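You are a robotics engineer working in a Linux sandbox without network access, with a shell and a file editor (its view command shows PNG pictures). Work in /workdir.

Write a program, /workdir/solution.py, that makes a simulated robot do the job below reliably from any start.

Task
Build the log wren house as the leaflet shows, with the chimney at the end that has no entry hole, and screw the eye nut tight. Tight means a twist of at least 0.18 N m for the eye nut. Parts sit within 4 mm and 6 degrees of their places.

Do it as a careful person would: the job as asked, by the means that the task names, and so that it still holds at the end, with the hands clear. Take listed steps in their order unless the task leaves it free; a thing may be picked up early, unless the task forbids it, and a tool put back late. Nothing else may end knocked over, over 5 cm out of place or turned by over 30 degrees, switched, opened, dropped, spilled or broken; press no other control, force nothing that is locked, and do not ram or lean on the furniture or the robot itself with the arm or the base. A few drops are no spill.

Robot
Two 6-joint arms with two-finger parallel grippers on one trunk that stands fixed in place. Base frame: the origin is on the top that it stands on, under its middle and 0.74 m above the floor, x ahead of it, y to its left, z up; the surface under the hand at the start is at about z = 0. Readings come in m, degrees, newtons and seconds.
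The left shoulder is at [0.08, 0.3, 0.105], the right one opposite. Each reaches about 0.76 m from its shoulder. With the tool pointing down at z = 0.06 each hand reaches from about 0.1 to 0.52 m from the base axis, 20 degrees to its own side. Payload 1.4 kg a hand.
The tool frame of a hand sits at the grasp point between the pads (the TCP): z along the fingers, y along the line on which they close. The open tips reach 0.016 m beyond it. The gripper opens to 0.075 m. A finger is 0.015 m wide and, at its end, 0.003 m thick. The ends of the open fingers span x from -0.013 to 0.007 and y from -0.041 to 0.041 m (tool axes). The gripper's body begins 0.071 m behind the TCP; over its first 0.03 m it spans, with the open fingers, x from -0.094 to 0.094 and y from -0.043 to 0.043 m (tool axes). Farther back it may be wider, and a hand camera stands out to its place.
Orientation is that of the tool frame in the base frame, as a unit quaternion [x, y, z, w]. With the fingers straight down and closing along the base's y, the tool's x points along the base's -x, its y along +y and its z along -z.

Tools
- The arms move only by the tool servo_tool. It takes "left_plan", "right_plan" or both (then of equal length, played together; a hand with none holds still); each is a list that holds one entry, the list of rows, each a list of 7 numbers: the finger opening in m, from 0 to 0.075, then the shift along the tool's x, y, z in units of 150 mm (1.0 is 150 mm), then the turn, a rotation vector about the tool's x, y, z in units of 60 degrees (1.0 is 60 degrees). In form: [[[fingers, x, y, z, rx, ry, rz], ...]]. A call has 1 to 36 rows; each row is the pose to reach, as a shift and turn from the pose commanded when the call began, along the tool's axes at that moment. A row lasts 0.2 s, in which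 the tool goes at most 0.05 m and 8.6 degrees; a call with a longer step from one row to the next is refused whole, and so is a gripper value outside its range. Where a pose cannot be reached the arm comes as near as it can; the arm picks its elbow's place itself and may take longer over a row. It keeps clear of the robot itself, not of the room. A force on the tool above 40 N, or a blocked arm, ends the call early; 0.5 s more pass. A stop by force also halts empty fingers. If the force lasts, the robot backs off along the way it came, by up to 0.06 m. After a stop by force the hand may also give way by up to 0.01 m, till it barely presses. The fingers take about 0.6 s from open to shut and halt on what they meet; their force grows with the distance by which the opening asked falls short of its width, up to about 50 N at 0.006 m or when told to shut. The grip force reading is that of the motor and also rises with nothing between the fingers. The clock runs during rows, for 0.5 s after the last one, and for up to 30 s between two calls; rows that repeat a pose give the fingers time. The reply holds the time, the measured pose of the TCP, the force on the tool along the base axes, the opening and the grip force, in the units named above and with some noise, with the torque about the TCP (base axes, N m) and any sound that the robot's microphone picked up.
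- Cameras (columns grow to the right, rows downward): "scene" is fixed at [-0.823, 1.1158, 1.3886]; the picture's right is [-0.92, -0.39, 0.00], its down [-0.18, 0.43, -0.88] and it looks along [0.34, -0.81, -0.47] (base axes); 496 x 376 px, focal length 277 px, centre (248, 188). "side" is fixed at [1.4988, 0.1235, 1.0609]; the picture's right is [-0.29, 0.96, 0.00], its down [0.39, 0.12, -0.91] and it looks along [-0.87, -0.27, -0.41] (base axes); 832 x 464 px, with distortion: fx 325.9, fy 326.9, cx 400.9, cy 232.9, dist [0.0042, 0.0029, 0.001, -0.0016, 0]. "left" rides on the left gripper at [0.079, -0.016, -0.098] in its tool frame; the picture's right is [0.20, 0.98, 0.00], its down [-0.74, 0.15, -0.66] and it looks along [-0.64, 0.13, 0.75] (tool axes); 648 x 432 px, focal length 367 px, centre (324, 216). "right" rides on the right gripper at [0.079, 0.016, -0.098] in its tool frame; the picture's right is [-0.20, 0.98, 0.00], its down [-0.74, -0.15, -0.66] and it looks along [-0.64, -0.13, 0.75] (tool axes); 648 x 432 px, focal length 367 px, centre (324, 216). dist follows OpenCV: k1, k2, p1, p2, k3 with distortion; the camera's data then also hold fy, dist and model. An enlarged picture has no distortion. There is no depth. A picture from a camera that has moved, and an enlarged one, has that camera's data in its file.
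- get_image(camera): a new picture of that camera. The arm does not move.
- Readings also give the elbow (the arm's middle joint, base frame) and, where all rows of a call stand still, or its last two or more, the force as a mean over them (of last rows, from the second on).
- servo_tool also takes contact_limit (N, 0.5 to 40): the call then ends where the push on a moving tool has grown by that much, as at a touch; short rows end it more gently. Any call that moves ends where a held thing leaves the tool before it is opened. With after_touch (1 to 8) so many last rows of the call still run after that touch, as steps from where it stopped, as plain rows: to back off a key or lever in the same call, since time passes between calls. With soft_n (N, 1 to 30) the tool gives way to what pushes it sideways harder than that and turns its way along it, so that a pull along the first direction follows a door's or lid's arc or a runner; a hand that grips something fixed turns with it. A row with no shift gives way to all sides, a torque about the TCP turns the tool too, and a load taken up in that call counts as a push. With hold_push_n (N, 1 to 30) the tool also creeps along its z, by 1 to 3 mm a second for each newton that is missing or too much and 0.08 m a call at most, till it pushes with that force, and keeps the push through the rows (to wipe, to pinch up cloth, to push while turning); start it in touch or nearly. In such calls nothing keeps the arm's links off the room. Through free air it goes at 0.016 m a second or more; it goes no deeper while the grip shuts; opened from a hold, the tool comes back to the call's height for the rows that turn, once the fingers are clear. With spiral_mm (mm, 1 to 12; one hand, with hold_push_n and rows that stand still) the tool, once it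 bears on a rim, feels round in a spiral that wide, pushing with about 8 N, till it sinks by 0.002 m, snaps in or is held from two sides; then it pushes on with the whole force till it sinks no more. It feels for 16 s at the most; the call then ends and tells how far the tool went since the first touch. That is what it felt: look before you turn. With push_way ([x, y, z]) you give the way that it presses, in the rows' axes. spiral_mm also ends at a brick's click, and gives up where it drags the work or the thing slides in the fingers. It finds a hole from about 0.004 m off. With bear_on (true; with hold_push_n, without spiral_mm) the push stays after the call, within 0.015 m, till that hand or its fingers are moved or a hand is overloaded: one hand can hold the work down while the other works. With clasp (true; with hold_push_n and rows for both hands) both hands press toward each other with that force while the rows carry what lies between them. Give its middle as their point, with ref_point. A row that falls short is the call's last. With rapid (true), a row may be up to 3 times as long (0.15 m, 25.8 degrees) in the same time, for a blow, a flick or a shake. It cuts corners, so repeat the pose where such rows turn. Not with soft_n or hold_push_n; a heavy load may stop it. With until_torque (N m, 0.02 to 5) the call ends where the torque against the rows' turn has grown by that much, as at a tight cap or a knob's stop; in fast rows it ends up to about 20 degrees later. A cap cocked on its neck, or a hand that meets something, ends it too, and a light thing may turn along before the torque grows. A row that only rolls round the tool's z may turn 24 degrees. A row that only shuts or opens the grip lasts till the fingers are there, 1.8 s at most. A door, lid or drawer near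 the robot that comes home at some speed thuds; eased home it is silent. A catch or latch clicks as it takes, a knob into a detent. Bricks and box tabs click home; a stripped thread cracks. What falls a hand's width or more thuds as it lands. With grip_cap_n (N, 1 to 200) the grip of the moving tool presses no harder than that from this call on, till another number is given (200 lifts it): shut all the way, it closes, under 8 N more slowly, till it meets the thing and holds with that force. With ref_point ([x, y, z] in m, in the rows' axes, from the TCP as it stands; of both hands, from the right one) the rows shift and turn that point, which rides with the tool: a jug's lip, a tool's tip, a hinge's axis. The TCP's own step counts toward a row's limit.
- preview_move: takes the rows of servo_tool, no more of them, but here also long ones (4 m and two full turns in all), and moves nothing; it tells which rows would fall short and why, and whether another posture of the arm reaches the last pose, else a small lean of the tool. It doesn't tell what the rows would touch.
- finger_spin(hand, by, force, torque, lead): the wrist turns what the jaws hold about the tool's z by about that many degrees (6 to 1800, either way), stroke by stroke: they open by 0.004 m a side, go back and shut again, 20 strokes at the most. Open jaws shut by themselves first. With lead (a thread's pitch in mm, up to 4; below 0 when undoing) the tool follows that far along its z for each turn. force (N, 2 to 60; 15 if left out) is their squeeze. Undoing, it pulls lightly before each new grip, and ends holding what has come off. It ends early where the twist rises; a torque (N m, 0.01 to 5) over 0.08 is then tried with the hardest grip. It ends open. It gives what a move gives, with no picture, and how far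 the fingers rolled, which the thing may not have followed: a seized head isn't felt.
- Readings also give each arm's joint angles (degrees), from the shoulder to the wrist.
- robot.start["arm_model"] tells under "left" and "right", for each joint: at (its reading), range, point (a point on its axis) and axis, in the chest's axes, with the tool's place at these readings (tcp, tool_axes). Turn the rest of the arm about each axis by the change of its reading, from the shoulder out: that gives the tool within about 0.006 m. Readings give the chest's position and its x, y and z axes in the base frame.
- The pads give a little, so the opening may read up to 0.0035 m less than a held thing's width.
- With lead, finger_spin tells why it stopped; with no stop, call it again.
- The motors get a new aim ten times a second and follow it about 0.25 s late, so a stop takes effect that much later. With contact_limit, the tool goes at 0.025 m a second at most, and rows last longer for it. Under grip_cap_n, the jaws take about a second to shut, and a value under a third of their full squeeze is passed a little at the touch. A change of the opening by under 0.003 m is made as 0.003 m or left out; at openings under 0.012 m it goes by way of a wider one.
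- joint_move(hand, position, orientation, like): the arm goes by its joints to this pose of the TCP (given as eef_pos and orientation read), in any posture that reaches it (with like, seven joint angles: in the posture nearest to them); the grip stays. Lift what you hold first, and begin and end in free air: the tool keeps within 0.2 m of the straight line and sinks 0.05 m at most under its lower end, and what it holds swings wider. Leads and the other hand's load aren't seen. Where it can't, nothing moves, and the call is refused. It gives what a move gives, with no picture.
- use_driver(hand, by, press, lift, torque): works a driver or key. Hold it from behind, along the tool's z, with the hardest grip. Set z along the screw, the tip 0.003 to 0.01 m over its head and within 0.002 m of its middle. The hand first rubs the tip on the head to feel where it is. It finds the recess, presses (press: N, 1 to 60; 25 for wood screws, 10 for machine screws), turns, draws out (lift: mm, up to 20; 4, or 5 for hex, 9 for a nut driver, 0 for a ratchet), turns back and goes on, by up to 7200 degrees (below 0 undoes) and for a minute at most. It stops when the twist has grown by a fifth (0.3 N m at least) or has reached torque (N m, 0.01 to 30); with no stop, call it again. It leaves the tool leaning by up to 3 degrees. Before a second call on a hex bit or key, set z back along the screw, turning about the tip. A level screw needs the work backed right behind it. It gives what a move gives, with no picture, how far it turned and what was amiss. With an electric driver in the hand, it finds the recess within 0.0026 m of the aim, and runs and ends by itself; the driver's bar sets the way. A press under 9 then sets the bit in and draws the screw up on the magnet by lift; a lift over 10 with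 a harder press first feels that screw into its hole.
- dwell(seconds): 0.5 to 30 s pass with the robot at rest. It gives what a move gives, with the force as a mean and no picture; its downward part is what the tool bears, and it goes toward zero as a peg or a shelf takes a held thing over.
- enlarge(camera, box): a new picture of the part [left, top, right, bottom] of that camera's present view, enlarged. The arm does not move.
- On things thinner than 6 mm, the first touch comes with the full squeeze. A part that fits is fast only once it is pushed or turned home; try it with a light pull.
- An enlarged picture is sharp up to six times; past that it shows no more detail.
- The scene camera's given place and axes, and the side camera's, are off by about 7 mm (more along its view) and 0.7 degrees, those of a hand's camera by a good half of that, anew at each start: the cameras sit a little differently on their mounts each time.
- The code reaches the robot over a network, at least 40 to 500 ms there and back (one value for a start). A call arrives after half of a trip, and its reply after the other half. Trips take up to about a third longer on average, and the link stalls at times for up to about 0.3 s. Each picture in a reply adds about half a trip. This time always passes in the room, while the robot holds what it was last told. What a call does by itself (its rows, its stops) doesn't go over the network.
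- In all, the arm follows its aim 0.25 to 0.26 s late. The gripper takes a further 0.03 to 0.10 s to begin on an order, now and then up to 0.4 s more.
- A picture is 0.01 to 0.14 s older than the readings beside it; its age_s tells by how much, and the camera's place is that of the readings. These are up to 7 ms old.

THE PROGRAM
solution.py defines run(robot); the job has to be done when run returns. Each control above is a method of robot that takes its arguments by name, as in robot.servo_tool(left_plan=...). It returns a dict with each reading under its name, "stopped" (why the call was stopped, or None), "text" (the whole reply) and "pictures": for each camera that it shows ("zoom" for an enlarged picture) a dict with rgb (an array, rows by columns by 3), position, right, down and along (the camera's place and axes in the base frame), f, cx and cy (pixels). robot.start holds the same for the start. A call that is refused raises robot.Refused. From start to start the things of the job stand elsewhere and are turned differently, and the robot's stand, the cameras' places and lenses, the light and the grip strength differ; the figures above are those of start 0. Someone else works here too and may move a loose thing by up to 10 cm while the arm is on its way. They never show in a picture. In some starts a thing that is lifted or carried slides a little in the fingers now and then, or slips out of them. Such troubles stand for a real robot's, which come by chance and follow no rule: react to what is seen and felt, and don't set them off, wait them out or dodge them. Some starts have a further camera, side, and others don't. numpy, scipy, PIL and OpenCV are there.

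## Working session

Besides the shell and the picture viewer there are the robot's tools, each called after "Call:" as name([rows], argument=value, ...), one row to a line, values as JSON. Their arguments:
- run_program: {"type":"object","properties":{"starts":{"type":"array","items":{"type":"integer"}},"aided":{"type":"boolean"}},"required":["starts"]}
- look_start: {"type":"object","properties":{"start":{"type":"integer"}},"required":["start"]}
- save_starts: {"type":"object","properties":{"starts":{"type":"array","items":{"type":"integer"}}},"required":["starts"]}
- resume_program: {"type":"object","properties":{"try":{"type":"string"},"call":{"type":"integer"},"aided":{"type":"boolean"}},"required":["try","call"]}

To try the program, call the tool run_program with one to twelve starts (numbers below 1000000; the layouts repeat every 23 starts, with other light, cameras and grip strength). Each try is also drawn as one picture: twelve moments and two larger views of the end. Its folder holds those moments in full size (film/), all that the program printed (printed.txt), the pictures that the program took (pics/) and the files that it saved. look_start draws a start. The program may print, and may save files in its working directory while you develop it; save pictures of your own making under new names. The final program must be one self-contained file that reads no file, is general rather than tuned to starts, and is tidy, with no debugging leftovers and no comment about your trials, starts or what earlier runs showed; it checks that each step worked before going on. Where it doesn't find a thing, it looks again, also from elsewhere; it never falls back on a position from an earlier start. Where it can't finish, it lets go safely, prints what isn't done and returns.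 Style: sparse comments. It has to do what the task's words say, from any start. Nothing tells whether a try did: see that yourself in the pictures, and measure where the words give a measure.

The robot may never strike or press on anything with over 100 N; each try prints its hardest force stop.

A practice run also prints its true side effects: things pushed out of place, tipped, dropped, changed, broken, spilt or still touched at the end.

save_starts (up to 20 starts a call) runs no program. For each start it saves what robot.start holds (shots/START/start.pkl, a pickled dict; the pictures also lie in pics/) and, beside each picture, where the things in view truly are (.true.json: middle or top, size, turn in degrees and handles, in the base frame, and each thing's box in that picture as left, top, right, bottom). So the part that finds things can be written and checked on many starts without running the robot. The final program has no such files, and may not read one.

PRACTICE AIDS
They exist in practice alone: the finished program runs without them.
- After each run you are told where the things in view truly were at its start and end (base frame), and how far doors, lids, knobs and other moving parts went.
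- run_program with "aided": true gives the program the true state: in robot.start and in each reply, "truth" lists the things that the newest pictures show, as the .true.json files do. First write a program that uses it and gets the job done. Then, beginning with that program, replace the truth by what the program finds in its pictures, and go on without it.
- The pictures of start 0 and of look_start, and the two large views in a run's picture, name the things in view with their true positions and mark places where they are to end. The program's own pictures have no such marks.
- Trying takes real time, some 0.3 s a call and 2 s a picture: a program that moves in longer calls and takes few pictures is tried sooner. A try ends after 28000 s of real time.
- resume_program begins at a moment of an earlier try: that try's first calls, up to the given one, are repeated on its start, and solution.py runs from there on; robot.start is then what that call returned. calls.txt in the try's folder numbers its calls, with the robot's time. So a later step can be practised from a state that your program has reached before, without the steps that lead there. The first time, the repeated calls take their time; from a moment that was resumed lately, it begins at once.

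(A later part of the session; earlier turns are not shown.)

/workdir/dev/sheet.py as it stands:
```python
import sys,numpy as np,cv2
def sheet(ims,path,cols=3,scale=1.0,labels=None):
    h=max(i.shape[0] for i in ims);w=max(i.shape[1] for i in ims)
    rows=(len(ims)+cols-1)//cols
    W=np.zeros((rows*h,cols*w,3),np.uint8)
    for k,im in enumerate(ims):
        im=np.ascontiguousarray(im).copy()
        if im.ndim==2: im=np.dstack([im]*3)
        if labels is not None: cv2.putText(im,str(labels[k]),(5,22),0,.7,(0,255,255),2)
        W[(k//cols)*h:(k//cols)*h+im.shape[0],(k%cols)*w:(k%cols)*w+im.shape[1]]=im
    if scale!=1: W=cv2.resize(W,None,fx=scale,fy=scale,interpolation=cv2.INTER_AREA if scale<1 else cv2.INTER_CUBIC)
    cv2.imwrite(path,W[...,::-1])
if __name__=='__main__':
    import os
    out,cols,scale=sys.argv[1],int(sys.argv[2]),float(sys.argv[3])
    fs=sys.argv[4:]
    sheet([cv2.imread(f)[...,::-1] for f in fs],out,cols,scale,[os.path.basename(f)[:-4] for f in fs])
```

```bash
cd /workdir; cat src/g_task.py; cat dev/mech.py; cat dev/lib.py
```

```text
# ---------------------------------------------------------------- handling parts

class Hold:
    """How a kind of part is pinched (mm, degrees), and how deep it sits in its place."""

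    def __init__(self, width, points, leans, engage, rise, turns=(0, 180), best=0, rolls=(0,)):
        self.width, self.engage, self.rise = width * MM, engage * MM, rise * MM
        rows = []
        for point, yaw, lean, roll in itertools.product(points, turns, leans, rolls):
            G = flat(0, 0, yaw * DEG) @ frame(DOWN @ about(1, lean * DEG)) @ shift(-MM, 0, -7 * MM)
            at = shift(np.array(point) * MM)
            cost = abs(lean) / 30 + abs(point[0] * -math.cos(yaw * DEG) - best) / 30 + abs(roll) / 5
            rows.append((at @ G, at @ turn(EX * roll * DEG) @ G, cost, self.width + SPARE + abs(roll) * 0.7 * MM))
        self.grasps, self.reaches, self.costs, self.openings = map(np.array, zip(*rows))


SPARE = 16 * MM
GABLE_HOLD = Hold(20.5, [(0, 0, 50), (16, 0, 44), (-16, 0, 44)], range(-42, 43, 7), 5.5, 34, rolls=(0, 8, -8, 16, -16, 24, -24))
HOLDS = dict(
    log=Hold(20.7, [(x, 0, 0) for x in (0, 12, -12, 26, -26)], range(-30, 31, 10), 5.4, 28, best=12),
    plain=GABLE_HOLD, entry=GABLE_HOLD,
    roof=Hold(13.5, [(x, 0, 16) for x in (0, 18, -18)], range(-30, 31, 10), 11, 26),
    ridge=Hold(41.2, [(x, 0, 12) for x in (0, 15, -15)], range(-42, 43, 7), 22, 36),
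    chimney=Hold(24.3, [(0, 0, 22)], range(-42, 43, 7), 12, 26, turns=(0, 90, 180, 270)))
COURSE = 11.3 * MM


class Hands(Survey):
    def park(self, arm):
        self.travel(arm, arm.model.joints(frame(DOWN, (0.27, 0.36 * arm.side, 0.14))))

    def go(self, arm, T, width=None):
        """Travels to a pose; the other arm makes way if it has to."""
        goal = arm.model.joints(T)
        opening = arm.opening if arm.held else OPEN
        crowded = self.room(arm, goal[None], opening, arm.load()) < self.room(arm, goal[None], opening, arm.load(), alone=True)
        if crowded and self.room(arm, goal[None], opening, arm.load()) < 1.5 * ROOM:
            self.park(self.arms[-arm.side])
        try:
            self.travel(arm, goal, width)
        except Setback as trouble:
            if str(trouble) != "no clear way":
                raise
            self.park(self.arms[-arm.side])
            self.travel(arm, goal, width)

    def rate(self, arm, body, tools, rise, opening):
        """Cost of having the tool at these poses and risen from them; infinite where the arm or the room forbids."""
        Q = arm.model.joints(tools), arm.model.joints(shift(*rise) @ tools)
        free = np.minimum(leeway(arm.side, Q[0]), leeway(arm.side, Q[1]))
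        cost, i = np.full(len(free), np.inf), np.flatnonzero(free > 1.5 * DEG)
        if len(i):
            room = np.minimum(*[self.room(arm, q[i], opening, skip=[body], alone=True) for q in Q])
            cost[i] = np.where(room > 0.5 * MM, 1.5 * np.exp(-free[i] / (5 * DEG)) + 3 * np.exp(-room / (2.5 * MM)), np.inf)
            cost[i] += 0.3 * np.abs(Q[0][i, 5]) / 2 + 2 * np.maximum(0, 50 * DEG - Q[0][i, 2])
        return cost

    def plan(self, body, aims):
        """The best arm, grasp and target among all that work at both ends."""
        hold, plans = HOLDS[body.kind], []
        for arm in self.arms.values():
            pick = hold.costs.copy()
            for opening in np.unique(hold.openings):
                i = hold.openings == opening
                pick[i] += self.rate(arm, body, body.pose @ hold.reaches[i], 45 * MM * EZ, opening)
            i = np.argsort(pick)[:min(150, np.isfinite(pick).sum())]
            for aim in aims if len(i) else ():
                target = aim()
                cost = pick[i] + self.rate(arm, body, target @ hold.grasps[i], hold.rise * target[:3, 2], hold.width + SPARE)
                if cost.min() < np.inf:
                    plans.append((cost.min(), arm, i[cost.argmin()], aim))
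        return min(plans, key=lambda p: p[0], default=None)

    def pick(self, arm, body, k):
        hold, up = HOLDS[body.kind], shift(0, 0, 45 * MM)
        G = hold.reaches[k]
        self.go(arm, up @ body.pose @ G, OPEN)
        before = body.pose
        score = self.review([self.shoot(arm, self.stances())]).get(body, 0)
        if score < 0.45 or gap(before, body.pose)[0] > 7 * MM:
            if body in self.bodies:
                self.lose(body)
            raise Setback("it is not where it was")
        self.grip(arm, hold.openings[k])
        self.line(arm, shift(0, 0, 8 * MM) @ body.pose @ G, step=15 * MM, hold=1)
        arm.learn()
        self.line(arm, body.pose @ G, step=4 * MM, hold=1)
        pose = inv(arm.pose()) @ body.pose @ G @ inv(hold.grasps[k])
        self.grip(arm, 0.0, hold=1)
        note("log", "grip", body.kind, arm.opening * 1e3, (pose - inv(hold.grasps[k]))[:3, 3] * 1e3)
        if abs(arm.opening + MM - hold.width) > 4 * MM:
            raise Setback("the grip missed")
        body.holder, arm.held = arm.side, body
        body.set(pose)
        self.line(arm, up @ arm.pose(arm.goal), step=15 * MM, hold=1)
        arm.learn(0.1)
        body.loosen([3, 0.5, 3], [1, 4, 1])
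        self.measure([self.shoot(arm, self.stances())], [body], reaches=(6, 2.5, 1.2))

    def marks(self):
        """The house so far, each part free to have shifted within its play."""
        for body in self.built:
            body.loosen([0.5, 0.5, 0.15], [0.6 if body.kind in ("plain", "entry") else 0.15, 0.15, 0.3])
        self.base.loosen([0.5, 0.5, 0.01], [0.01, 0.01, 0.2])
        return [self.cleats, self.base, *self.built]

    def inspect(self, arm, body):
        """Measures a part against the house, by both cameras."""
        other, stances = self.arms[-arm.side], self.stances()
        points = put(body.state(stances)[0], body.shape.balls)
        views = [self.shoot(arm, stances), self.shoot(other, stances, np.r_[points, points - 25 * MM * EZ])]
        return self.measure(views, [body], self.marks())[body]

    def insert(self, arm, target, offsets):
        """Lowers the held part onto its place, at one offset after the other, until it sinks in."""
        body = arm.held
        engage = HOLDS[body.kind].engage

        def tool(lift, offset):
            return target @ shift(*offset, lift) @ inv(body.pose)

        def error():
            return (inv(target) @ arm.pose() @ body.pose)[:3, 3]

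        for offset in offsets:
            rows = self.track(arm, [tool(engage + 6 * MM, offset)], 8 * MM)
            self.play(arm, rows + self.track(arm, [tool(engage - 8 * MM, offset)], 3.5 * MM, rows[-1]), hold=1)
            note("log", "  peck", np.array(offset) * 1e3, error() * 1e3, rotvec(inv(target) @ arm.pose() @ body.pose) / DEG, (arm.q - arm.goal) / DEG)
            if error()[2] < engage - 3.3 * MM:
                if engage > 6 * MM:
                    self.line(arm, tool(-4 * MM, error()[:2]), step=4 * MM, hold=1)
                    note("log", "  down", error() * 1e3)
                return True
        return False

    def release(self, arm, rise):
        body, pose = arm.held, arm.pose()
        body.holder = arm.held = None
        body.set(pose @ body.pose)
        self.line(arm, pose, width=HOLDS[body.kind].width + SPARE, hold=3)
        self.line(arm, shift(*rise) @ pose, step=12 * MM, hold=2)
        arm.learn(0.1)

    def place(self, arm, aim):
        body, target = arm.held, aim()
        rise = HOLDS[body.kind].rise * target[:3, 2]
        self.go(arm, shift(*rise) @ target @ inv(body.pose))
        points = put(arm.pose() @ body.pose, body.shape.balls)
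        self.face(self.arms[-arm.side], points, (0.22, 0.32), (12, 40), skip=[body], keep=True)
        ring = circle(MM, 6)[:-1]
        for offsets in (np.zeros((3, 2)), np.r_[[(0, 0)], 0.9 * ring], np.r_[[(0, 0)], 1.6 * ring[:, ::-1]]):
            body.loosen([3, 1.5, 2], [2, 3, 1.5])
            self.inspect(arm, body)
            target = aim()
            if self.insert(arm, target, offsets):
                break
            self.line(arm, shift(*rise) @ arm.pose(), shift(*rise * 0.7) @ target @ inv(body.pose), step=10 * MM, hold=2)
        else:
            raise Setback("it would not go in")
        self.release(arm, rise)
        body.set(target, 2, 2)
        self.inspect(arm, body)
        E = inv(target) @ body.pose
        note("log", "PLACED", body.kind, E[:3, 3] * 1e3, rotvec(E) / DEG, body.pose[:3, 3] * 1e3)

    def wall(self, course, sign, flip):
        """Place of a log or gable: by the plan, drawn toward the notches of the logs below."""
        spot = (sign * 0.055, 0, math.pi / 2 + flip) if course % 2 else (0, sign * 0.055, flip)
        T = self.base.pose @ flat(*spot, DIM["sill_z"] * MM + min(course, 6) * COURSE)
        if course == 1:
            return T
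        notches = np.array([put(inv(T) @ b.pose, (s * 0.055, 0, 0)) for s in (1, -1)
                            for b in self.built[2 * course - 4:2 * course - 2]])
        a, b = (notches[norm(notches[:, :2] - (s * 0.055, 0)).argmin()] for s in (1, -1))
        return T @ flat(*(0.7 * (a + b)[:2] / 2), 0.7 * (a - b)[1] / 0.11)

    def slope(self, sign, flip):
        """Place of a roof board, on the gables' pegs."""
        pitch = math.atan2(DIM["apex"] - DIM["eave"], DIM["gable_l"])
        feet = [put(turn(EY * s * pitch), EX * s * DIM["peg_s"] * MM) + EZ * DIM["apex"] * MM for s in (1, -1)]
        gables = sorted(self.built[12:14], key=lambda b: b.pose[0, 3])
        near, far = (max(put(b.pose, feet), key=lambda p: sign * p[1]) for b in gables)
        heading = math.atan2((far - near)[1], (far - near)[0])
        return flat(*((near + far) / 2)[:2], heading, (near + far)[2] / 2) @ turn(-EX * sign * pitch) @ flat(0, 0, flip)

    def crest(self):
        height = np.mean([b.pose[2, 3] for b in self.built[12:14]]) + (DIM["apex"] + 6.8 - DIM["ridge_v"]) * MM
        return self.base.pose @ shift(0, 0, height)

    def flue(self, quarter):
        return self.built[16].pose @ flat(DIM["stub_x"] * MM, 0, quarter * math.pi / 2, DIM["ridge_h"] * MM)

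    def vacancies(self):
        """What the leaflet asks for next: kinds of part, each with a function that gives its place."""
        n, flips = len(self.built), (0, math.pi)
        if n < 14:
            wanted = [("log" if n < 12 else "plain" if s > 0 else "entry", partial(self.wall, n // 2 + 1, s, f))
                      for s in (1, -1) for f in flips]
        elif n < 16:
            wanted = [("roof", partial(self.slope, s, f)) for s in (1, -1) for f in flips]
        else:
            wanted = [("ridge", self.crest)] if n == 16 else [("chimney", partial(self.flue, k)) for k in range(4)]
        return [(kind, aim) for kind, aim in wanted if all(gap(aim(), b.pose)[0] > 9 * MM for b in self.built[-1:])]
from lib import *
def build(job,n):
    fails=0
    while len(job.built)<n:
        W=job.vacancies();P=[]
        L=[b for b in job.bodies if b.kind in [k for k,_ in W] and b not in job.built]
        L.sort(key=lambda b:(b.pose[1,3]<0,norm(b.pose[:2,3]-job.base.pose[:2,3])))
        for b in L:
            p=job.plan(b,[a for k,a in W if k==b.kind])
            if p:break
        else:say('no plan for',[(b.kind,b.pose[:2,3]) for b in L]);return
        c,arm,k,aim=p;G=HOLDS[b.kind].reaches[k];say('PLAN',len(job.built),b.kind,b.pose[:3,3],c,arm.name,inv(G)[:3,3]*1e3,'lean',math.acos(-G[2,2])/DEG,'roll',math.asin(G[2,1])/DEG,aim()[:3,3]*1e3)
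        job.robot.shut=HOLDS[b.kind].width-.002
        try:job.pick(arm,b,k)
        except Setback as e:
            say('SETBACK',e);fails+=1
            if fails>3 or arm.held:raise
            job.line(arm,shift(0,0,.03)@arm.pose(),width=.04)
            job.search(b.pose[:3,3],2);continue
        job.place(arm,aim);job.built.append(b)
        if STATE['save']:checkpoint(job)
if __name__=='__main__':
    from fake import Fake
    for s in sys.argv[1:]:
        job=Hands(Fake());j,V=undump(f'/tmp/boot{s}.pkl')
        for k in job.arms:job.arms[k].model=j.arms[k].model
        job.bodies,job.base,job.cleats,job.table=j.bodies,j.base,j.cleats,j.table
        job.fixtures+=[Body("easel", b.pose) for b in job.bodies if b.kind == "leaflet"];job.tell_gables(V)
        job.measure=lambda v,l,m=(),reaches=0:{b:1 for b in l};job.review=lambda v:{b:1 for b in job.bodies}
        build(job,16);say(time.process_time())
import os
os.environ['OMP_NUM_THREADS']=os.environ['OPENBLAS_NUM_THREADS']='1'
import glob,pickle,sys,time,copy,traceback
STATE=dict(calls=0,fits=0,log=None,clock=0,save=False)
def fmt(a):
    return ' '.join(f'{x:.2f}' if isinstance(x,(float,np.floating)) or (isinstance(x,np.ndarray) and x.ndim==0) else str(x) for x in a)
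def say(*a):
    t=f"[{STATE['calls']} {STATE['clock']:.0f}s] "+fmt(a)
    if STATE['log']:print(t,file=STATE['log'],flush=True)
    else:print(t)
def note(what,*a):
    if what=='call':
        STATE['calls']+=1;STATE['clock']=a[2].get('clock',STATE['clock']);STATE['reply']=a[2] if 'clock' in a[2] else STATE.get('reply')
        if a[2].get('stopped'):say('STOPPED',a[0],a[2]['stopped'])
        for l in a[2].get('text','').split('\n'):
            if l and not l.startswith(('clock','left_','right_','chest','head pan','left joints','right joints')) and 'clock' in a[2]:say('  TEXT',l[:200])
    elif what=='log':
        if not str(a[0]).startswith(('  guess','   settle','sight','fingers')) or STATE['calls']>45:say(*a)
    elif what=='views':
        if STATE['save']:dump(a,'survey.pkl')
    elif what=='measure':
        rig,views,loose,marks,scores=a;STATE['fits']+=1;k=STATE['calls']
        say(' fit',*[f"{b.kind} {scores[b]:.2f} d={b.var.x[:3]*1e3} {b.var.x[3:]/DEG}" for b in loose[:2]],'|'+' '.join(f'{scores[b]:.2f}' for b in loose[2:]),*([f'marks {np.mean([scores[b] for b in marks]):.2f}']+[f'{views[0].stances[v.side].slack.x/DEG}' for v in views[:2]] if marks else []))
        if STATE['save']:
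            W=[]
            for v in views:
                w=copy.copy(v);w.rgb=cv2.imencode('.jpg',v.rgb,[cv2.IMWRITE_JPEG_QUALITY,96])[1];W.append(w)
            dump((W,loose,marks,rig.bodies),f'fit{k}.pkl')
for _f in sorted(glob.glob('/workdir/src/*.py')):
    exec(compile(open(_f).read(),_f,'exec'))
sys.path.insert(0,'/workdir/dev')
from sheet import sheet
np.set_printoptions(precision=2,suppress=True,linewidth=200)
class P(pickle.Pickler):
    def persistent_id(s,o):
        if isinstance(o,Shape):return next(k for k,v in SHAPES.items() if v is o)
        if o is STATE.get('robot',s):return 'robot'
class U(pickle.Unpickler):
    def persistent_load(s,k):return STATE.get('robot') if k=='robot' else SHAPES[k]
def dump(o,f):
    with open(f,'wb') as h:P(h).dump(o)
def undump(f):return U(open(f,'rb')).load()
def loadfit(run,k):
    W,loose,marks,bodies=undump(glob.glob(f'/workdir/runs/{run}*')[0]+f'/fit{k}.pkl')
    for w in W:w.rgb=cv2.imdecode(w.rgb,1)
    return W,loose,marks,bodies
def begin(robot):STATE.update(robot=robot,log=open('log.txt','w'),save=True)
def checkpoint(job):dump((job,STATE['calls']),f"ck{STATE['calls']}.pkl");say('CHECKPOINT cpu',time.process_time())
def restore(run,k):
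    job,STATE['calls']=undump(glob.glob(f'/workdir/runs/{run}*')[0]+f'/ck{k}.pkl');return job
def draw(view,bodies,others=(),up=1,edges=None):
    im=cv2.resize(view.rgb,None,fx=up,fy=up,interpolation=cv2.INTER_CUBIC) if up!=1 else view.rgb.copy()
    bl=Blockers(view,[*bodies,*others])
    for b in bodies:
        e=Edges(view,b,bl,1.2*MM,limit=2000)
        if not e.count: continue
        a=e.agreement()
        for p,k in zip((e.uv+.5)*up-.5,a):
            cv2.circle(im,tuple(np.round(p*16).astype(int).tolist()),12,(0,255,0) if k>.3 else (0,120,255),-1,cv2.LINE_AA,4)
    return im
def readq(side,r):
    a=np.delete(r[('left','right')[side<0]+'_joint angles'],2)*DEG
    return np.array([-side*a[0],a[1],a[2],a[3],side*(a[4]-math.pi/2),-side*a[5]])
def known1(job):
    for s,x in pickle.load(open('/workdir/dev/cal1f.pkl','rb')).items():job.arms[s].model.var.x=x
    job.bodies=[Body(k,p) for k,p in pickle.load(open('/workdir/dev/scene1.pkl','rb'))[0]]
    job.fixtures.append(Body('leaflet',flat(.6028,.055,-3.7*DEG)))
```

```bash
cd /workdir; cat src/a_geo.py src/b_shapes.py
```

```text
"""Builds the log wren house with two arms, guided by their hand cameras."""
import copy
import itertools
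import math
from functools import partial

import cv2
import numpy as np
from scipy.linalg import block_diag
from scipy.spatial import ConvexHull
from scipy.spatial.transform import Rotation

MM = 0.001
DEG = math.pi / 180
EX, EY, EZ = np.eye(3)
DOWN = np.diag([-1.0, 1.0, -1.0])


# ---------------------------------------------------------------- geometry

def rot(v):
    return cv2.Rodrigues(np.array(v, float))[0]


def rotvec(R):
    return Rotation.from_matrix(R[:3, :3]).as_rotvec()


def about(axis, angle):
    """Rotation about a coordinate axis, for one angle or a stack of them."""
    c, s = np.cos(angle), np.sin(angle)
    R, i, j = np.zeros(np.shape(angle) + (3, 3)), (axis + 1) % 3, (axis + 2) % 3
    R[..., axis, axis], R[..., i, i], R[..., j, j], R[..., j, i], R[..., i, j] = 1, c, c, s, -s
    return R


def frame(R=np.eye(3), t=(0, 0, 0)):
    T = np.zeros(np.broadcast_shapes(np.shape(R)[:-2], np.shape(t)[:-1]) + (4, 4))
    T[..., :3, :3], T[..., :3, 3], T[..., 3, 3] = R, t, 1
    return T


def shift(*t):
    return frame(t=t if len(t) == 3 else t[0])


def turn(v):
    return frame(rot(v))


def inv(T):
    return frame(T[:3, :3].T, -T[:3, :3].T @ T[:3, 3])


def put(T, points):
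    """Points moved by a pose; a stack of poses gives a stack of results."""
    t = T[..., :3, 3] if np.ndim(points) == 1 or T.ndim == 2 else T[..., None, :3, 3]
    return np.asarray(points) @ np.swapaxes(T[..., :3, :3], -1, -2) + t


def unit(v):
    v = np.asarray(v, float)
    return v / np.maximum(np.linalg.norm(v, axis=-1, keepdims=True), 1e-12)


def norm(v):
    return np.linalg.norm(v, axis=-1)


def cross(a, b):
    return np.stack([a[..., 1] * b[..., 2] - a[..., 2] * b[..., 1],
                     a[..., 2] * b[..., 0] - a[..., 0] * b[..., 2],
                     a[..., 0] * b[..., 1] - a[..., 1] * b[..., 0]], -1)


def wrap(a, period=2 * math.pi):
    return (a + period / 2) % period - period / 2


def yaw_of(T):
    return math.atan2(T[1, 0], T[0, 0])


def flat(x, y, yaw, z=0.0):
    return frame(about(2, yaw), np.stack(np.broadcast_arrays(x, y, z), -1))


def blend(A, B, t):
    R = rot(t * rotvec(B[:3, :3] @ A[:3, :3].T)) @ A[:3, :3]
    return frame(R, A[:3, 3] + t * (B[:3, 3] - A[:3, 3]))


def gap(A, B):
    return norm(A[:3, 3] - B[:3, 3]), norm(rotvec(A[:3, :3] @ B[:3, :3].T))


def twists(T):
    """Base-frame twists of small shifts along and turns about the axes of T."""
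    R = T[:3, :3]
    return np.block([[R, cross(T[:3, 3], R.T).T], [np.zeros((3, 3)), R]])


# ---------------------------------------------------------------- kinematics

UPPER, FORE, FORE_UP, WRIST = 0.264, 0.245, 0.060, 0.074
TCP_FROM_WRIST = np.array([0.044, 0.0, 0.1662])
TOOL_AHEAD = np.array([[0, 0, 1], [0, 1, 0], [-1, 0, 0]], float)


def joint_limits(side):
    base = (-173, 148) if side > 0 else (-148, 173)
    return np.array([base, (-88, 118), (2, 175), (-88, 88), (-88, 88), (-118, 118)]).T * DEG


def forward(side, q):
    """Tool pose, and a point and the axis of each joint."""
    q = np.moveaxis(q, -1, 0)
    R1 = about(2, q[0])
    R3 = R1 @ about(1, q[1] + q[2] - math.pi / 2)
    R4 = R3 @ about(1, q[3])
    R5 = R4 @ about(2, q[4])
    R = R5 @ about(0, q[5]) @ TOOL_AHEAD
    p1 = R1[..., 2] * 0.105 + (0.06, 0.3 * side, 0)
    p2 = p1 + R1[..., 0] * 0.02
    p3 = p2 + UPPER * (R1 @ about(1, q[1]))[..., 2]
    p4 = p3 + R3 @ (FORE, 0, FORE_UP)
    p5 = p4 + WRIST * R4[..., 0]
    axes = np.stack([R1[..., 2], R1[..., 1], R1[..., 1], R1[..., 1], R4[..., 2], R5[..., 0]], -2)
    return frame(R, p5 + R @ TCP_FROM_WRIST), np.stack([p1, p2, p3, p4, p5, p5], -2), axes


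def inverse(side, T):
    """Joint angles for one tool pose or a stack of them; NaN where out of reach."""
    R = T[..., :3, :3]
    w = T[..., :3, 3] - R @ TCP_FROM_WRIST - (0.06, 0.3 * side, 0.105)
    q1 = np.arctan2(w[..., 1], w[..., 0])
    c, s = np.cos(q1), np.sin(q1)
    out = R[..., 0, 2] * c + R[..., 1, 2] * s
    across = R[..., 1, :] * c[..., None] - R[..., 0, :] * s[..., None]
    pitch = wrap(np.arctan2(-R[..., 2, 2], out) - 1) + 1
    q5 = np.arcsin(np.clip(across[..., 2], -1, 1))
    q6 = np.arctan2(across[..., 0], across[..., 1])
    r = np.hypot(w[..., 0], w[..., 1]) - 0.02 - WRIST * np.cos(pitch)
    z = w[..., 2] + WRIST * np.sin(pitch)
    d, fore = np.hypot(r, z), math.hypot(FORE, FORE_UP)
    with np.errstate(invalid="ignore"):
        q2 = np.arctan2(r, z) - np.arccos((UPPER ** 2 + d * d - fore ** 2) / (2 * UPPER * d))
        q3 = np.arccos((d * d - UPPER ** 2 - fore ** 2) / (2 * UPPER * fore)) + math.atan2(FORE_UP, FORE)
    return np.stack([q1, q2, q3, pitch - q2 - q3 + math.pi / 2, q5, q6], -1)


def leeway(side, q):
    """Angle left to the nearest joint limit; the elbow is kept off its straight line."""
    low, high = joint_limits(side)
    low[2] = 24 * DEG
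    return np.nan_to_num(np.minimum(q - low, high - q).min(-1), nan=-1.0)


# ---------------------------------------------------------------- shapes of the parts

class Shape:
    """Convex pieces and marked lines (mm), sampled along their edges."""

    def __init__(self, pieces, marks=(), step=2.0):
        self.pieces = [np.array(p, float) * MM for p in pieces]
        self.planes, edges = [], []
        for k, V in enumerate(self.pieces):
            hull = ConvexHull(V)
            eq = hull.equations
            self.planes.append(eq[np.unique(eq.round(5) + 0.0, axis=0, return_index=True)[1]])
            for i, corners in enumerate(hull.simplices):
                for n, j in enumerate(hull.neighbors[i]):
                    if j > i and eq[i, :3] @ eq[j, :3] < 0.99999:
                        edges.append((*V[np.delete(corners, n)], eq[i, :3], eq[j, :3], k))
        for line, normal in marks:
            line = np.array(line, float) * MM
            edges += [(a, b, unit(normal), unit(normal), -1) for a, b in zip(line, line[1:])]
        a, b, n1, n2, owner = map(np.array, zip(*edges))
        count = np.ceil(norm(b - a) / (step * MM) - 1e-6).astype(int)
        e = np.repeat(np.arange(len(a)), count)
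        t = np.concatenate([(np.arange(n) + 0.5) / n for n in count])
        points = a[e] + t[:, None] * (b - a)[e]
        keep = np.ones(len(e), bool)
        for k, planes in enumerate(self.planes):
            buried = (points @ planes[:, :3].T + planes[:, 3]).max(1) < 2e-5
            keep &= ~buried | (owner[e] == k) | (owner[e] < 0)
        e = e[keep]
        self.points, self.along, self.n1, self.n2 = points[keep], unit(b - a)[e], n1[e], n2[e]
        self.crease = ((n1 * n2).sum(1) < 0.55)[e] | (owner[e] < 0)
        self.length = (norm(b - a) / count)[e]
        self.corners = np.vstack(self.pieces)
        self.low, self.high = self.corners.min(0), self.corners.max(0)
        self.middle = (self.low + self.high) / 2
        self.radius, self.long = norm(self.corners - self.middle).max(), np.eye(3)[np.argmax(self.high - self.low)]
        self.balls = self.points[np.unique((self.points / (9 * MM)).round(), axis=0, return_index=True)[1]]
        self.bounds = np.c_[np.r_[np.eye(3), -np.eye(3)], np.r_[-self.high, self.low]]
        random = np.random.default_rng(0)
        some = np.searchsorted(np.cumsum(self.length), (np.arange(64) + random.random(64)) / 64 * self.length.sum())
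        centres = np.array([p.mean(0) for p in self.pieces])[np.maximum(owner[e][some], 0)]
        skin, outward = self.points[some], unit(self.n1 + self.n2)[some]
        core = skin - 1.2 * MM * outward + (centres - skin) * 0.7 * random.random((64, 1)) ** 3
        self.probes = np.r_[core, skin + 7 * MM * outward]

    def distance(self, points, within):
        """Lower bound of each point's distance, tight for those within the given ones; negative inside."""
        d = np.abs(points - self.middle) - (self.high - self.low) / 2
        d = norm(np.maximum(d, 0)) + np.minimum(d.max(-1), 0)
        near = d < within
        if near.any():
            exact = np.min([(points[near] @ p[:, :3].T + p[:, 3]).max(-1) for p in self.planes], axis=0)
            d[near] = np.maximum(d[near], exact)
        return d


def box(x, y, z):
    spans = [(-v / 2, v / 2) if np.isscalar(v) else v for v in (x, y, z)]
    return np.array(list(itertools.product(*spans)), float)


def circle(radius, n=16):
    t = np.arange(n + 1) * 2 * math.pi / n
    return radius * np.c_[np.cos(t), np.sin(t)]


def prism(outline, axis, *levels):
    return np.vstack([np.insert(np.array(outline, float), axis, v, axis=1) for v in levels])


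def lathe(*rings):
    return np.vstack([prism(circle(r)[:-1], 2, z) for r, z in rings])


def square(side):
    return side / 2 * np.array([(-1, -1), (1, -1), (1, 1), (-1, 1), (-1, -1)])


DIM = dict(
    log_l=80, log_w=10.35, log_h=10.55, log_e=2.42, notch_c=55, notch_w=22.5, floor=5.35,
    base_x=84.65, base_y=84.55, base_z=14.9, sill_z=16.6, sill_c=55, rod_r=2.8, rod_z=180, washer=8,
    cleat_l=59.4, cleat_w=13.7, cleat_z=7.5, cleat_x=85.9, cleat_y=85.9,
    gable_l=79.6, gable_t=10.25, eave=12.4, apex=68.25, gable_n=5.5, gable_c=55, gable_w=22.5,
    peg_s=59.2, peg_r=3.05, peg_l=11.2, entry_z=30.7, entry_r=13.9,
    roof_l=90, roof_w=52.55, roof_t=5.6, handle_l=79.4, handle_w=13.5, handle_z=21.5, handle_y=0,
    hole_c=55.1, hole_y=0, hole_r=3.9,
    ridge_l=92.7, ridge_w=20.6, ridge_h=19.1, ridge_v=12.6, ridge_f=18.3, ridge_r=3.7, stub_x=58, stub_w=9.7,
    stub_z=31, chimney_w=24.3, chimney_h=33.3, flue=11.2,
    collar_r=10.5, collar_h=10.9, ring_z=26.45, ring_r=13.45, wire=3.1,
    fz0=14, fz1=-12.4, fz2=-38, fz3=-54.6, fx0=6.3, fx4=6.6, fb0=-4.3, fb1=-30.3, fb2=-50, fi0=-0.4, fi4=3.6,
    fo0=2.9, fo1=7.5, fo2=18.1, fo3=25)


def log_pieces(d, bottom=None):
    def outline(z):
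        y = d["log_w"] * np.maximum(1 - np.abs(z / d["log_h"]) ** d["log_e"], 0) ** (1 / d["log_e"])
        return np.r_[np.c_[y, z], np.c_[-y, z]]
    half = np.r_[0.45 * d["floor"], d["floor"], d["log_h"] * np.array([0.68, 0.82, 0.92, 0.98, 1.0])]
    z = np.r_[0.0, half, -half] if bottom is None else np.r_[half, bottom]
    full, band = outline(z), outline(z[np.abs(z) <= d["floor"]])
    inner, outer = d["notch_c"] - d["notch_w"] / 2, d["notch_c"] + d["notch_w"] / 2
    pieces, marks, w = [prism(full, 0, -inner, inner)], [], outline(half[1:2])[0, 0]
    for s in (1, -1):
        pieces += [prism(band, 0, s * inner, s * outer), prism(full, 0, s * outer, s * d["log_l"])]
        for x, up in itertools.product((inner, outer), (1, -1) if bottom is None else (1,)):
            marks.append(([(s * x, -w, up * d["floor"]), (s * x, w, up * d["floor"])], EZ * up))
    return pieces, marks


def base_pieces(d):
    pieces = [box(2 * d["base_x"], 2 * d["base_y"], (0, d["base_z"])),
              lathe((d["rod_r"], d["base_z"]), (d["rod_r"], d["rod_z"] - 1.5), (d["rod_r"] - 1, d["rod_z"]))]
    marks = [(prism(circle(d["washer"]), 2, d["base_z"] + 1), EZ)]
    for s in (1, -1):
        at = np.array([0, s * d["sill_c"], d["sill_z"]])
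        sill, lines = log_pieces(d, bottom=d["base_z"] - d["sill_z"])
        pieces += [p + at for p in sill]
        marks += [(line + at, normal) for line, normal in lines]
    return pieces, marks


def plate_pieces(d):
    return base_pieces(d)[0][:1] + cleat_pieces(d)[0], []


def cleat_pieces(d):
    out, z = np.array([0, d["cleat_w"]]), (0, d["cleat_z"])
    return [p for s in (1, -1) for p in (box(s * (d["cleat_x"] + out), d["cleat_l"], z),
                                         box(d["cleat_l"], s * (d["cleat_y"] + out), z))], []


def gable_pieces(d, entry):
    end, n, t = d["gable_l"], d["gable_n"], d["gable_t"]
    inner, outer = d["gable_c"] - d["gable_w"] / 2, d["gable_c"] + d["gable_w"] / 2
    slope = math.atan2(d["apex"] - d["eave"], end)
    pieces = [prism([(-end, n), (end, n), (end, d["eave"]), (0, d["apex"]), (-end, d["eave"])], 1, -t, t),
              box(2 * inner, 2 * t, (0, n))]
    marks = []
    for s in (1, -1):
        peg = lathe((d["peg_r"], 0), (d["peg_r"], d["peg_l"] - 0.8), (d["peg_r"] - 0.8, d["peg_l"]))
        pieces += [box((s * outer, s * end), 2 * t, (0, n)),
                   (peg + EX * s * d["peg_s"]) @ rot(EY * s * slope).T + EZ * d["apex"]]
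        if entry:
            marks.append((prism(circle(d["entry_r"], 24) + (0, d["entry_z"]), 1, s * t), EY * s))
    return pieces, marks


def roof_pieces(d):
    w, z = d["handle_w"] / 2, d["handle_z"]
    section = np.array([(s * y, h) for s in (1, -1) for y, h in ((w, d["roof_t"]), (w, z - 2), (w - 2, z))])
    handle = prism(section + (d["handle_y"], 0), 0, -d["handle_l"] / 2, d["handle_l"] / 2)
    holes = [(prism(circle(d["hole_r"]) + (s * d["hole_c"], d["hole_y"]), 2, d["roof_t"]), EZ) for s in (1, -1)]
    return [box(2 * d["roof_l"], 2 * d["roof_w"], (0, d["roof_t"])), handle], holes


def ridge_pieces(d):
    w, h = d["ridge_w"], d["ridge_h"]
    halves = [prism([(0, d["ridge_v"]), (s * d["ridge_f"], 0), (s * w, 0), (s * w, h), (0, h)],
                    0, -d["ridge_l"], d["ridge_l"]) for s in (1, -1)]
    stub = box(d["stub_w"], d["stub_w"], (h, d["stub_z"])) + EX * d["stub_x"]
    return halves + [stub], [(prism(circle(d["ridge_r"]), 2, h), EZ)]


def chimney_pieces(d):
    w, h = d["chimney_w"], d["chimney_h"]
    return [box(w, w, (0, h))], [(prism(square(d["flue"]), 2, z), EZ * s) for z, s in ((0, -1), (h, 1))]


def nut_pieces(d):
    r, h = d["collar_r"], d["collar_h"]
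    wire = circle(d["wire"], 12)[:-1]
    hoops = [np.c_[c * (d["ring_r"] + wire[:, 0]), wire[:, 1], d["ring_z"] + s * (d["ring_r"] + wire[:, 0])]
             for c, s in circle(1)]
    collar = lathe((r - 0.8, 0), (r, 0.8), (r, h - 0.8), (r - 0.8, h))
    return [collar] + [np.r_[a, b] for a, b in zip(hoops, hoops[1:])], [(prism(circle(3.3), 2, 0), -EZ)]


def finger_pieces(d, side):
    def section(z, back, outer):
        t = (d["fz0"] - z) / 78
        front, inner = d["fx0"] + t * (d["fx4"] - d["fx0"]), d["fi0"] + t * (d["fi4"] - d["fi0"])
        return box((back, front), (side * inner, side * outer), (z, z))
    levels = [section(d["fz0"], d["fb0"], d["fo0"]), section(d["fz1"], d["fb1"], d["fo1"]),
              section(d["fz2"], d["fb2"], d["fo2"]), section(d["fz3"], -94, d["fo3"]), section(-62, -94, d["fo3"])]
    return [np.r_[a, b] for a, b in zip(levels, levels[1:])], []


def robot_pieces(d):
    mast = [lathe((24, 0), (24, 700)), lathe((58, 0), (58, 22))]
    return mast + [box((-40, 48), (s * 205, s * 395), (0, 22)) + EX * 60 for s in (1, -1)], []


def leaflet_pieces(d, back):
    return [prism([(0, 0), (back, 0), (168, 261), (168, 262)], 1, -206, 206)], []


def unseen_pieces(d):
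    """Where things may stand before the table has been looked at."""
    return [box((0, 750), 940, (0, 60)), box((260, 360), 100, (0, 185)), box((570, 800), 600, (0, 270))], []


BUILD = dict(leaflet=lambda d: leaflet_pieces(d, 1), easel=lambda d: leaflet_pieces(d, 300),
             board=lambda d: (roof_pieces(d)[0][:1], []), unseen=unseen_pieces, palm=lambda d: ([box((-95, 10), 128, (-86, -61))], []), stand=robot_pieces,
             finger1=lambda d: finger_pieces(d, 1), finger2=lambda d: finger_pieces(d, -1),
             log=log_pieces, base=base_pieces, plate=plate_pieces, cleats=cleat_pieces, roof=roof_pieces, ridge=ridge_pieces,
             plain=lambda d: gable_pieces(d, False), entry=lambda d: gable_pieces(d, True),
             chimney=chimney_pieces, nut=nut_pieces)
SHAPES = {kind: Shape(*build(DIM), step=1.0 if kind in ("nut", "chimney") else 2.0)
          for kind, build in BUILD.items()}


def finger_balls():
    balls = []
    for z in (14.2, 10, 5, 0, -6, -12, -19, -27, -37, -50):
        back, inner, outer = (np.interp(z, (-55, -38, -12, 14), v) for v in (
            (-94, -52, -30.5, -4.5), (3, 2, 1, 0), (25, 18, 7.5, 3)))
        r = (outer - inner) / 2 + 0.3
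        count = int((7 - back) / max(5, 1.6 * r)) + 1
        balls += [(x, (inner + outer) / 2, z, r) for x in np.linspace(back + r, 7 - r, count)]
    return np.array(balls) * MM


FINGER_BALLS = finger_balls()
PALM_BALLS = np.array([(x, y, -74, 14) for x in np.linspace(-84, -3, 6) for y in (-31, -10, 10, 31)]) * MM
WRIST_BALLS = np.array([(-44, 0, z, 31) for z in (-100, -130, -160, -185)] + [(-80, 0, -95, 19), (85, -16, -108, 17)]
                       + [(x, -0.15 * x - 3, 0.1 * x - 118, 7) for x in range(-8, 70, 12)]) * MM


def hand_balls(opening):
    finger = FINGER_BALLS + (0, opening / 2, 0, 0)
    return np.r_[finger, finger * (1, -1, 1, 1), PALM_BALLS]


def fold_gap(side, T, points):
    """How far the hand is from where the robot's own guard halts it before its shoulder and upper arm."""
    shoulder, elbow = points[:, 1], points[:, 2]
    core = np.stack([shoulder - 0.05 * EZ] + [shoulder + t * (elbow - shoulder) for t in (0, 0.15, 0.3, 0.45)], 1)
    core = (core - T[:, None, :3, 3]) @ T[:, :3, :3] / MM
    boxes = ((-81, -61, -200), (5, 61, -47)), ((-5, -43, -60), (5, 43, 11))
    gaps = [norm(core - np.clip(core, *b)) for b in boxes] + [norm(core - (81, -16 * side, -108)) - 17]
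    return (np.min(gaps, axis=0) - (50, 54, 53, 45, 50)).min(1) * MM


def arm_balls(side, T, points, axes):
    """Centres and radii of balls that cover an arm behind its fingers."""
    shoulder, elbow, wrist, hand = (points[..., k, :] for k in (1, 2, 3, 4))
    motor = hand + 0.062 * axes[..., 4, :]
    links = [(motor, 0.04), (motor + 0.3 * (wrist - hand), 0.042), (wrist, 0.043), (elbow, 0.06)]
    links += [(elbow + t * (wrist - elbow), 0.044) for t in (0.2, 0.4, 0.6, 0.8)]
    links += [(shoulder + t * (elbow - shoulder), 0.05) for t in (0.3, 0.55, 0.8)]
    centres = np.concatenate([put(T, WRIST_BALLS[:, :3] * (1, side, 1)), np.stack([c for c, _ in links], -2)], -2)
    return centres, np.r_[WRIST_BALLS[:, 3], [r for _, r in links]]
```

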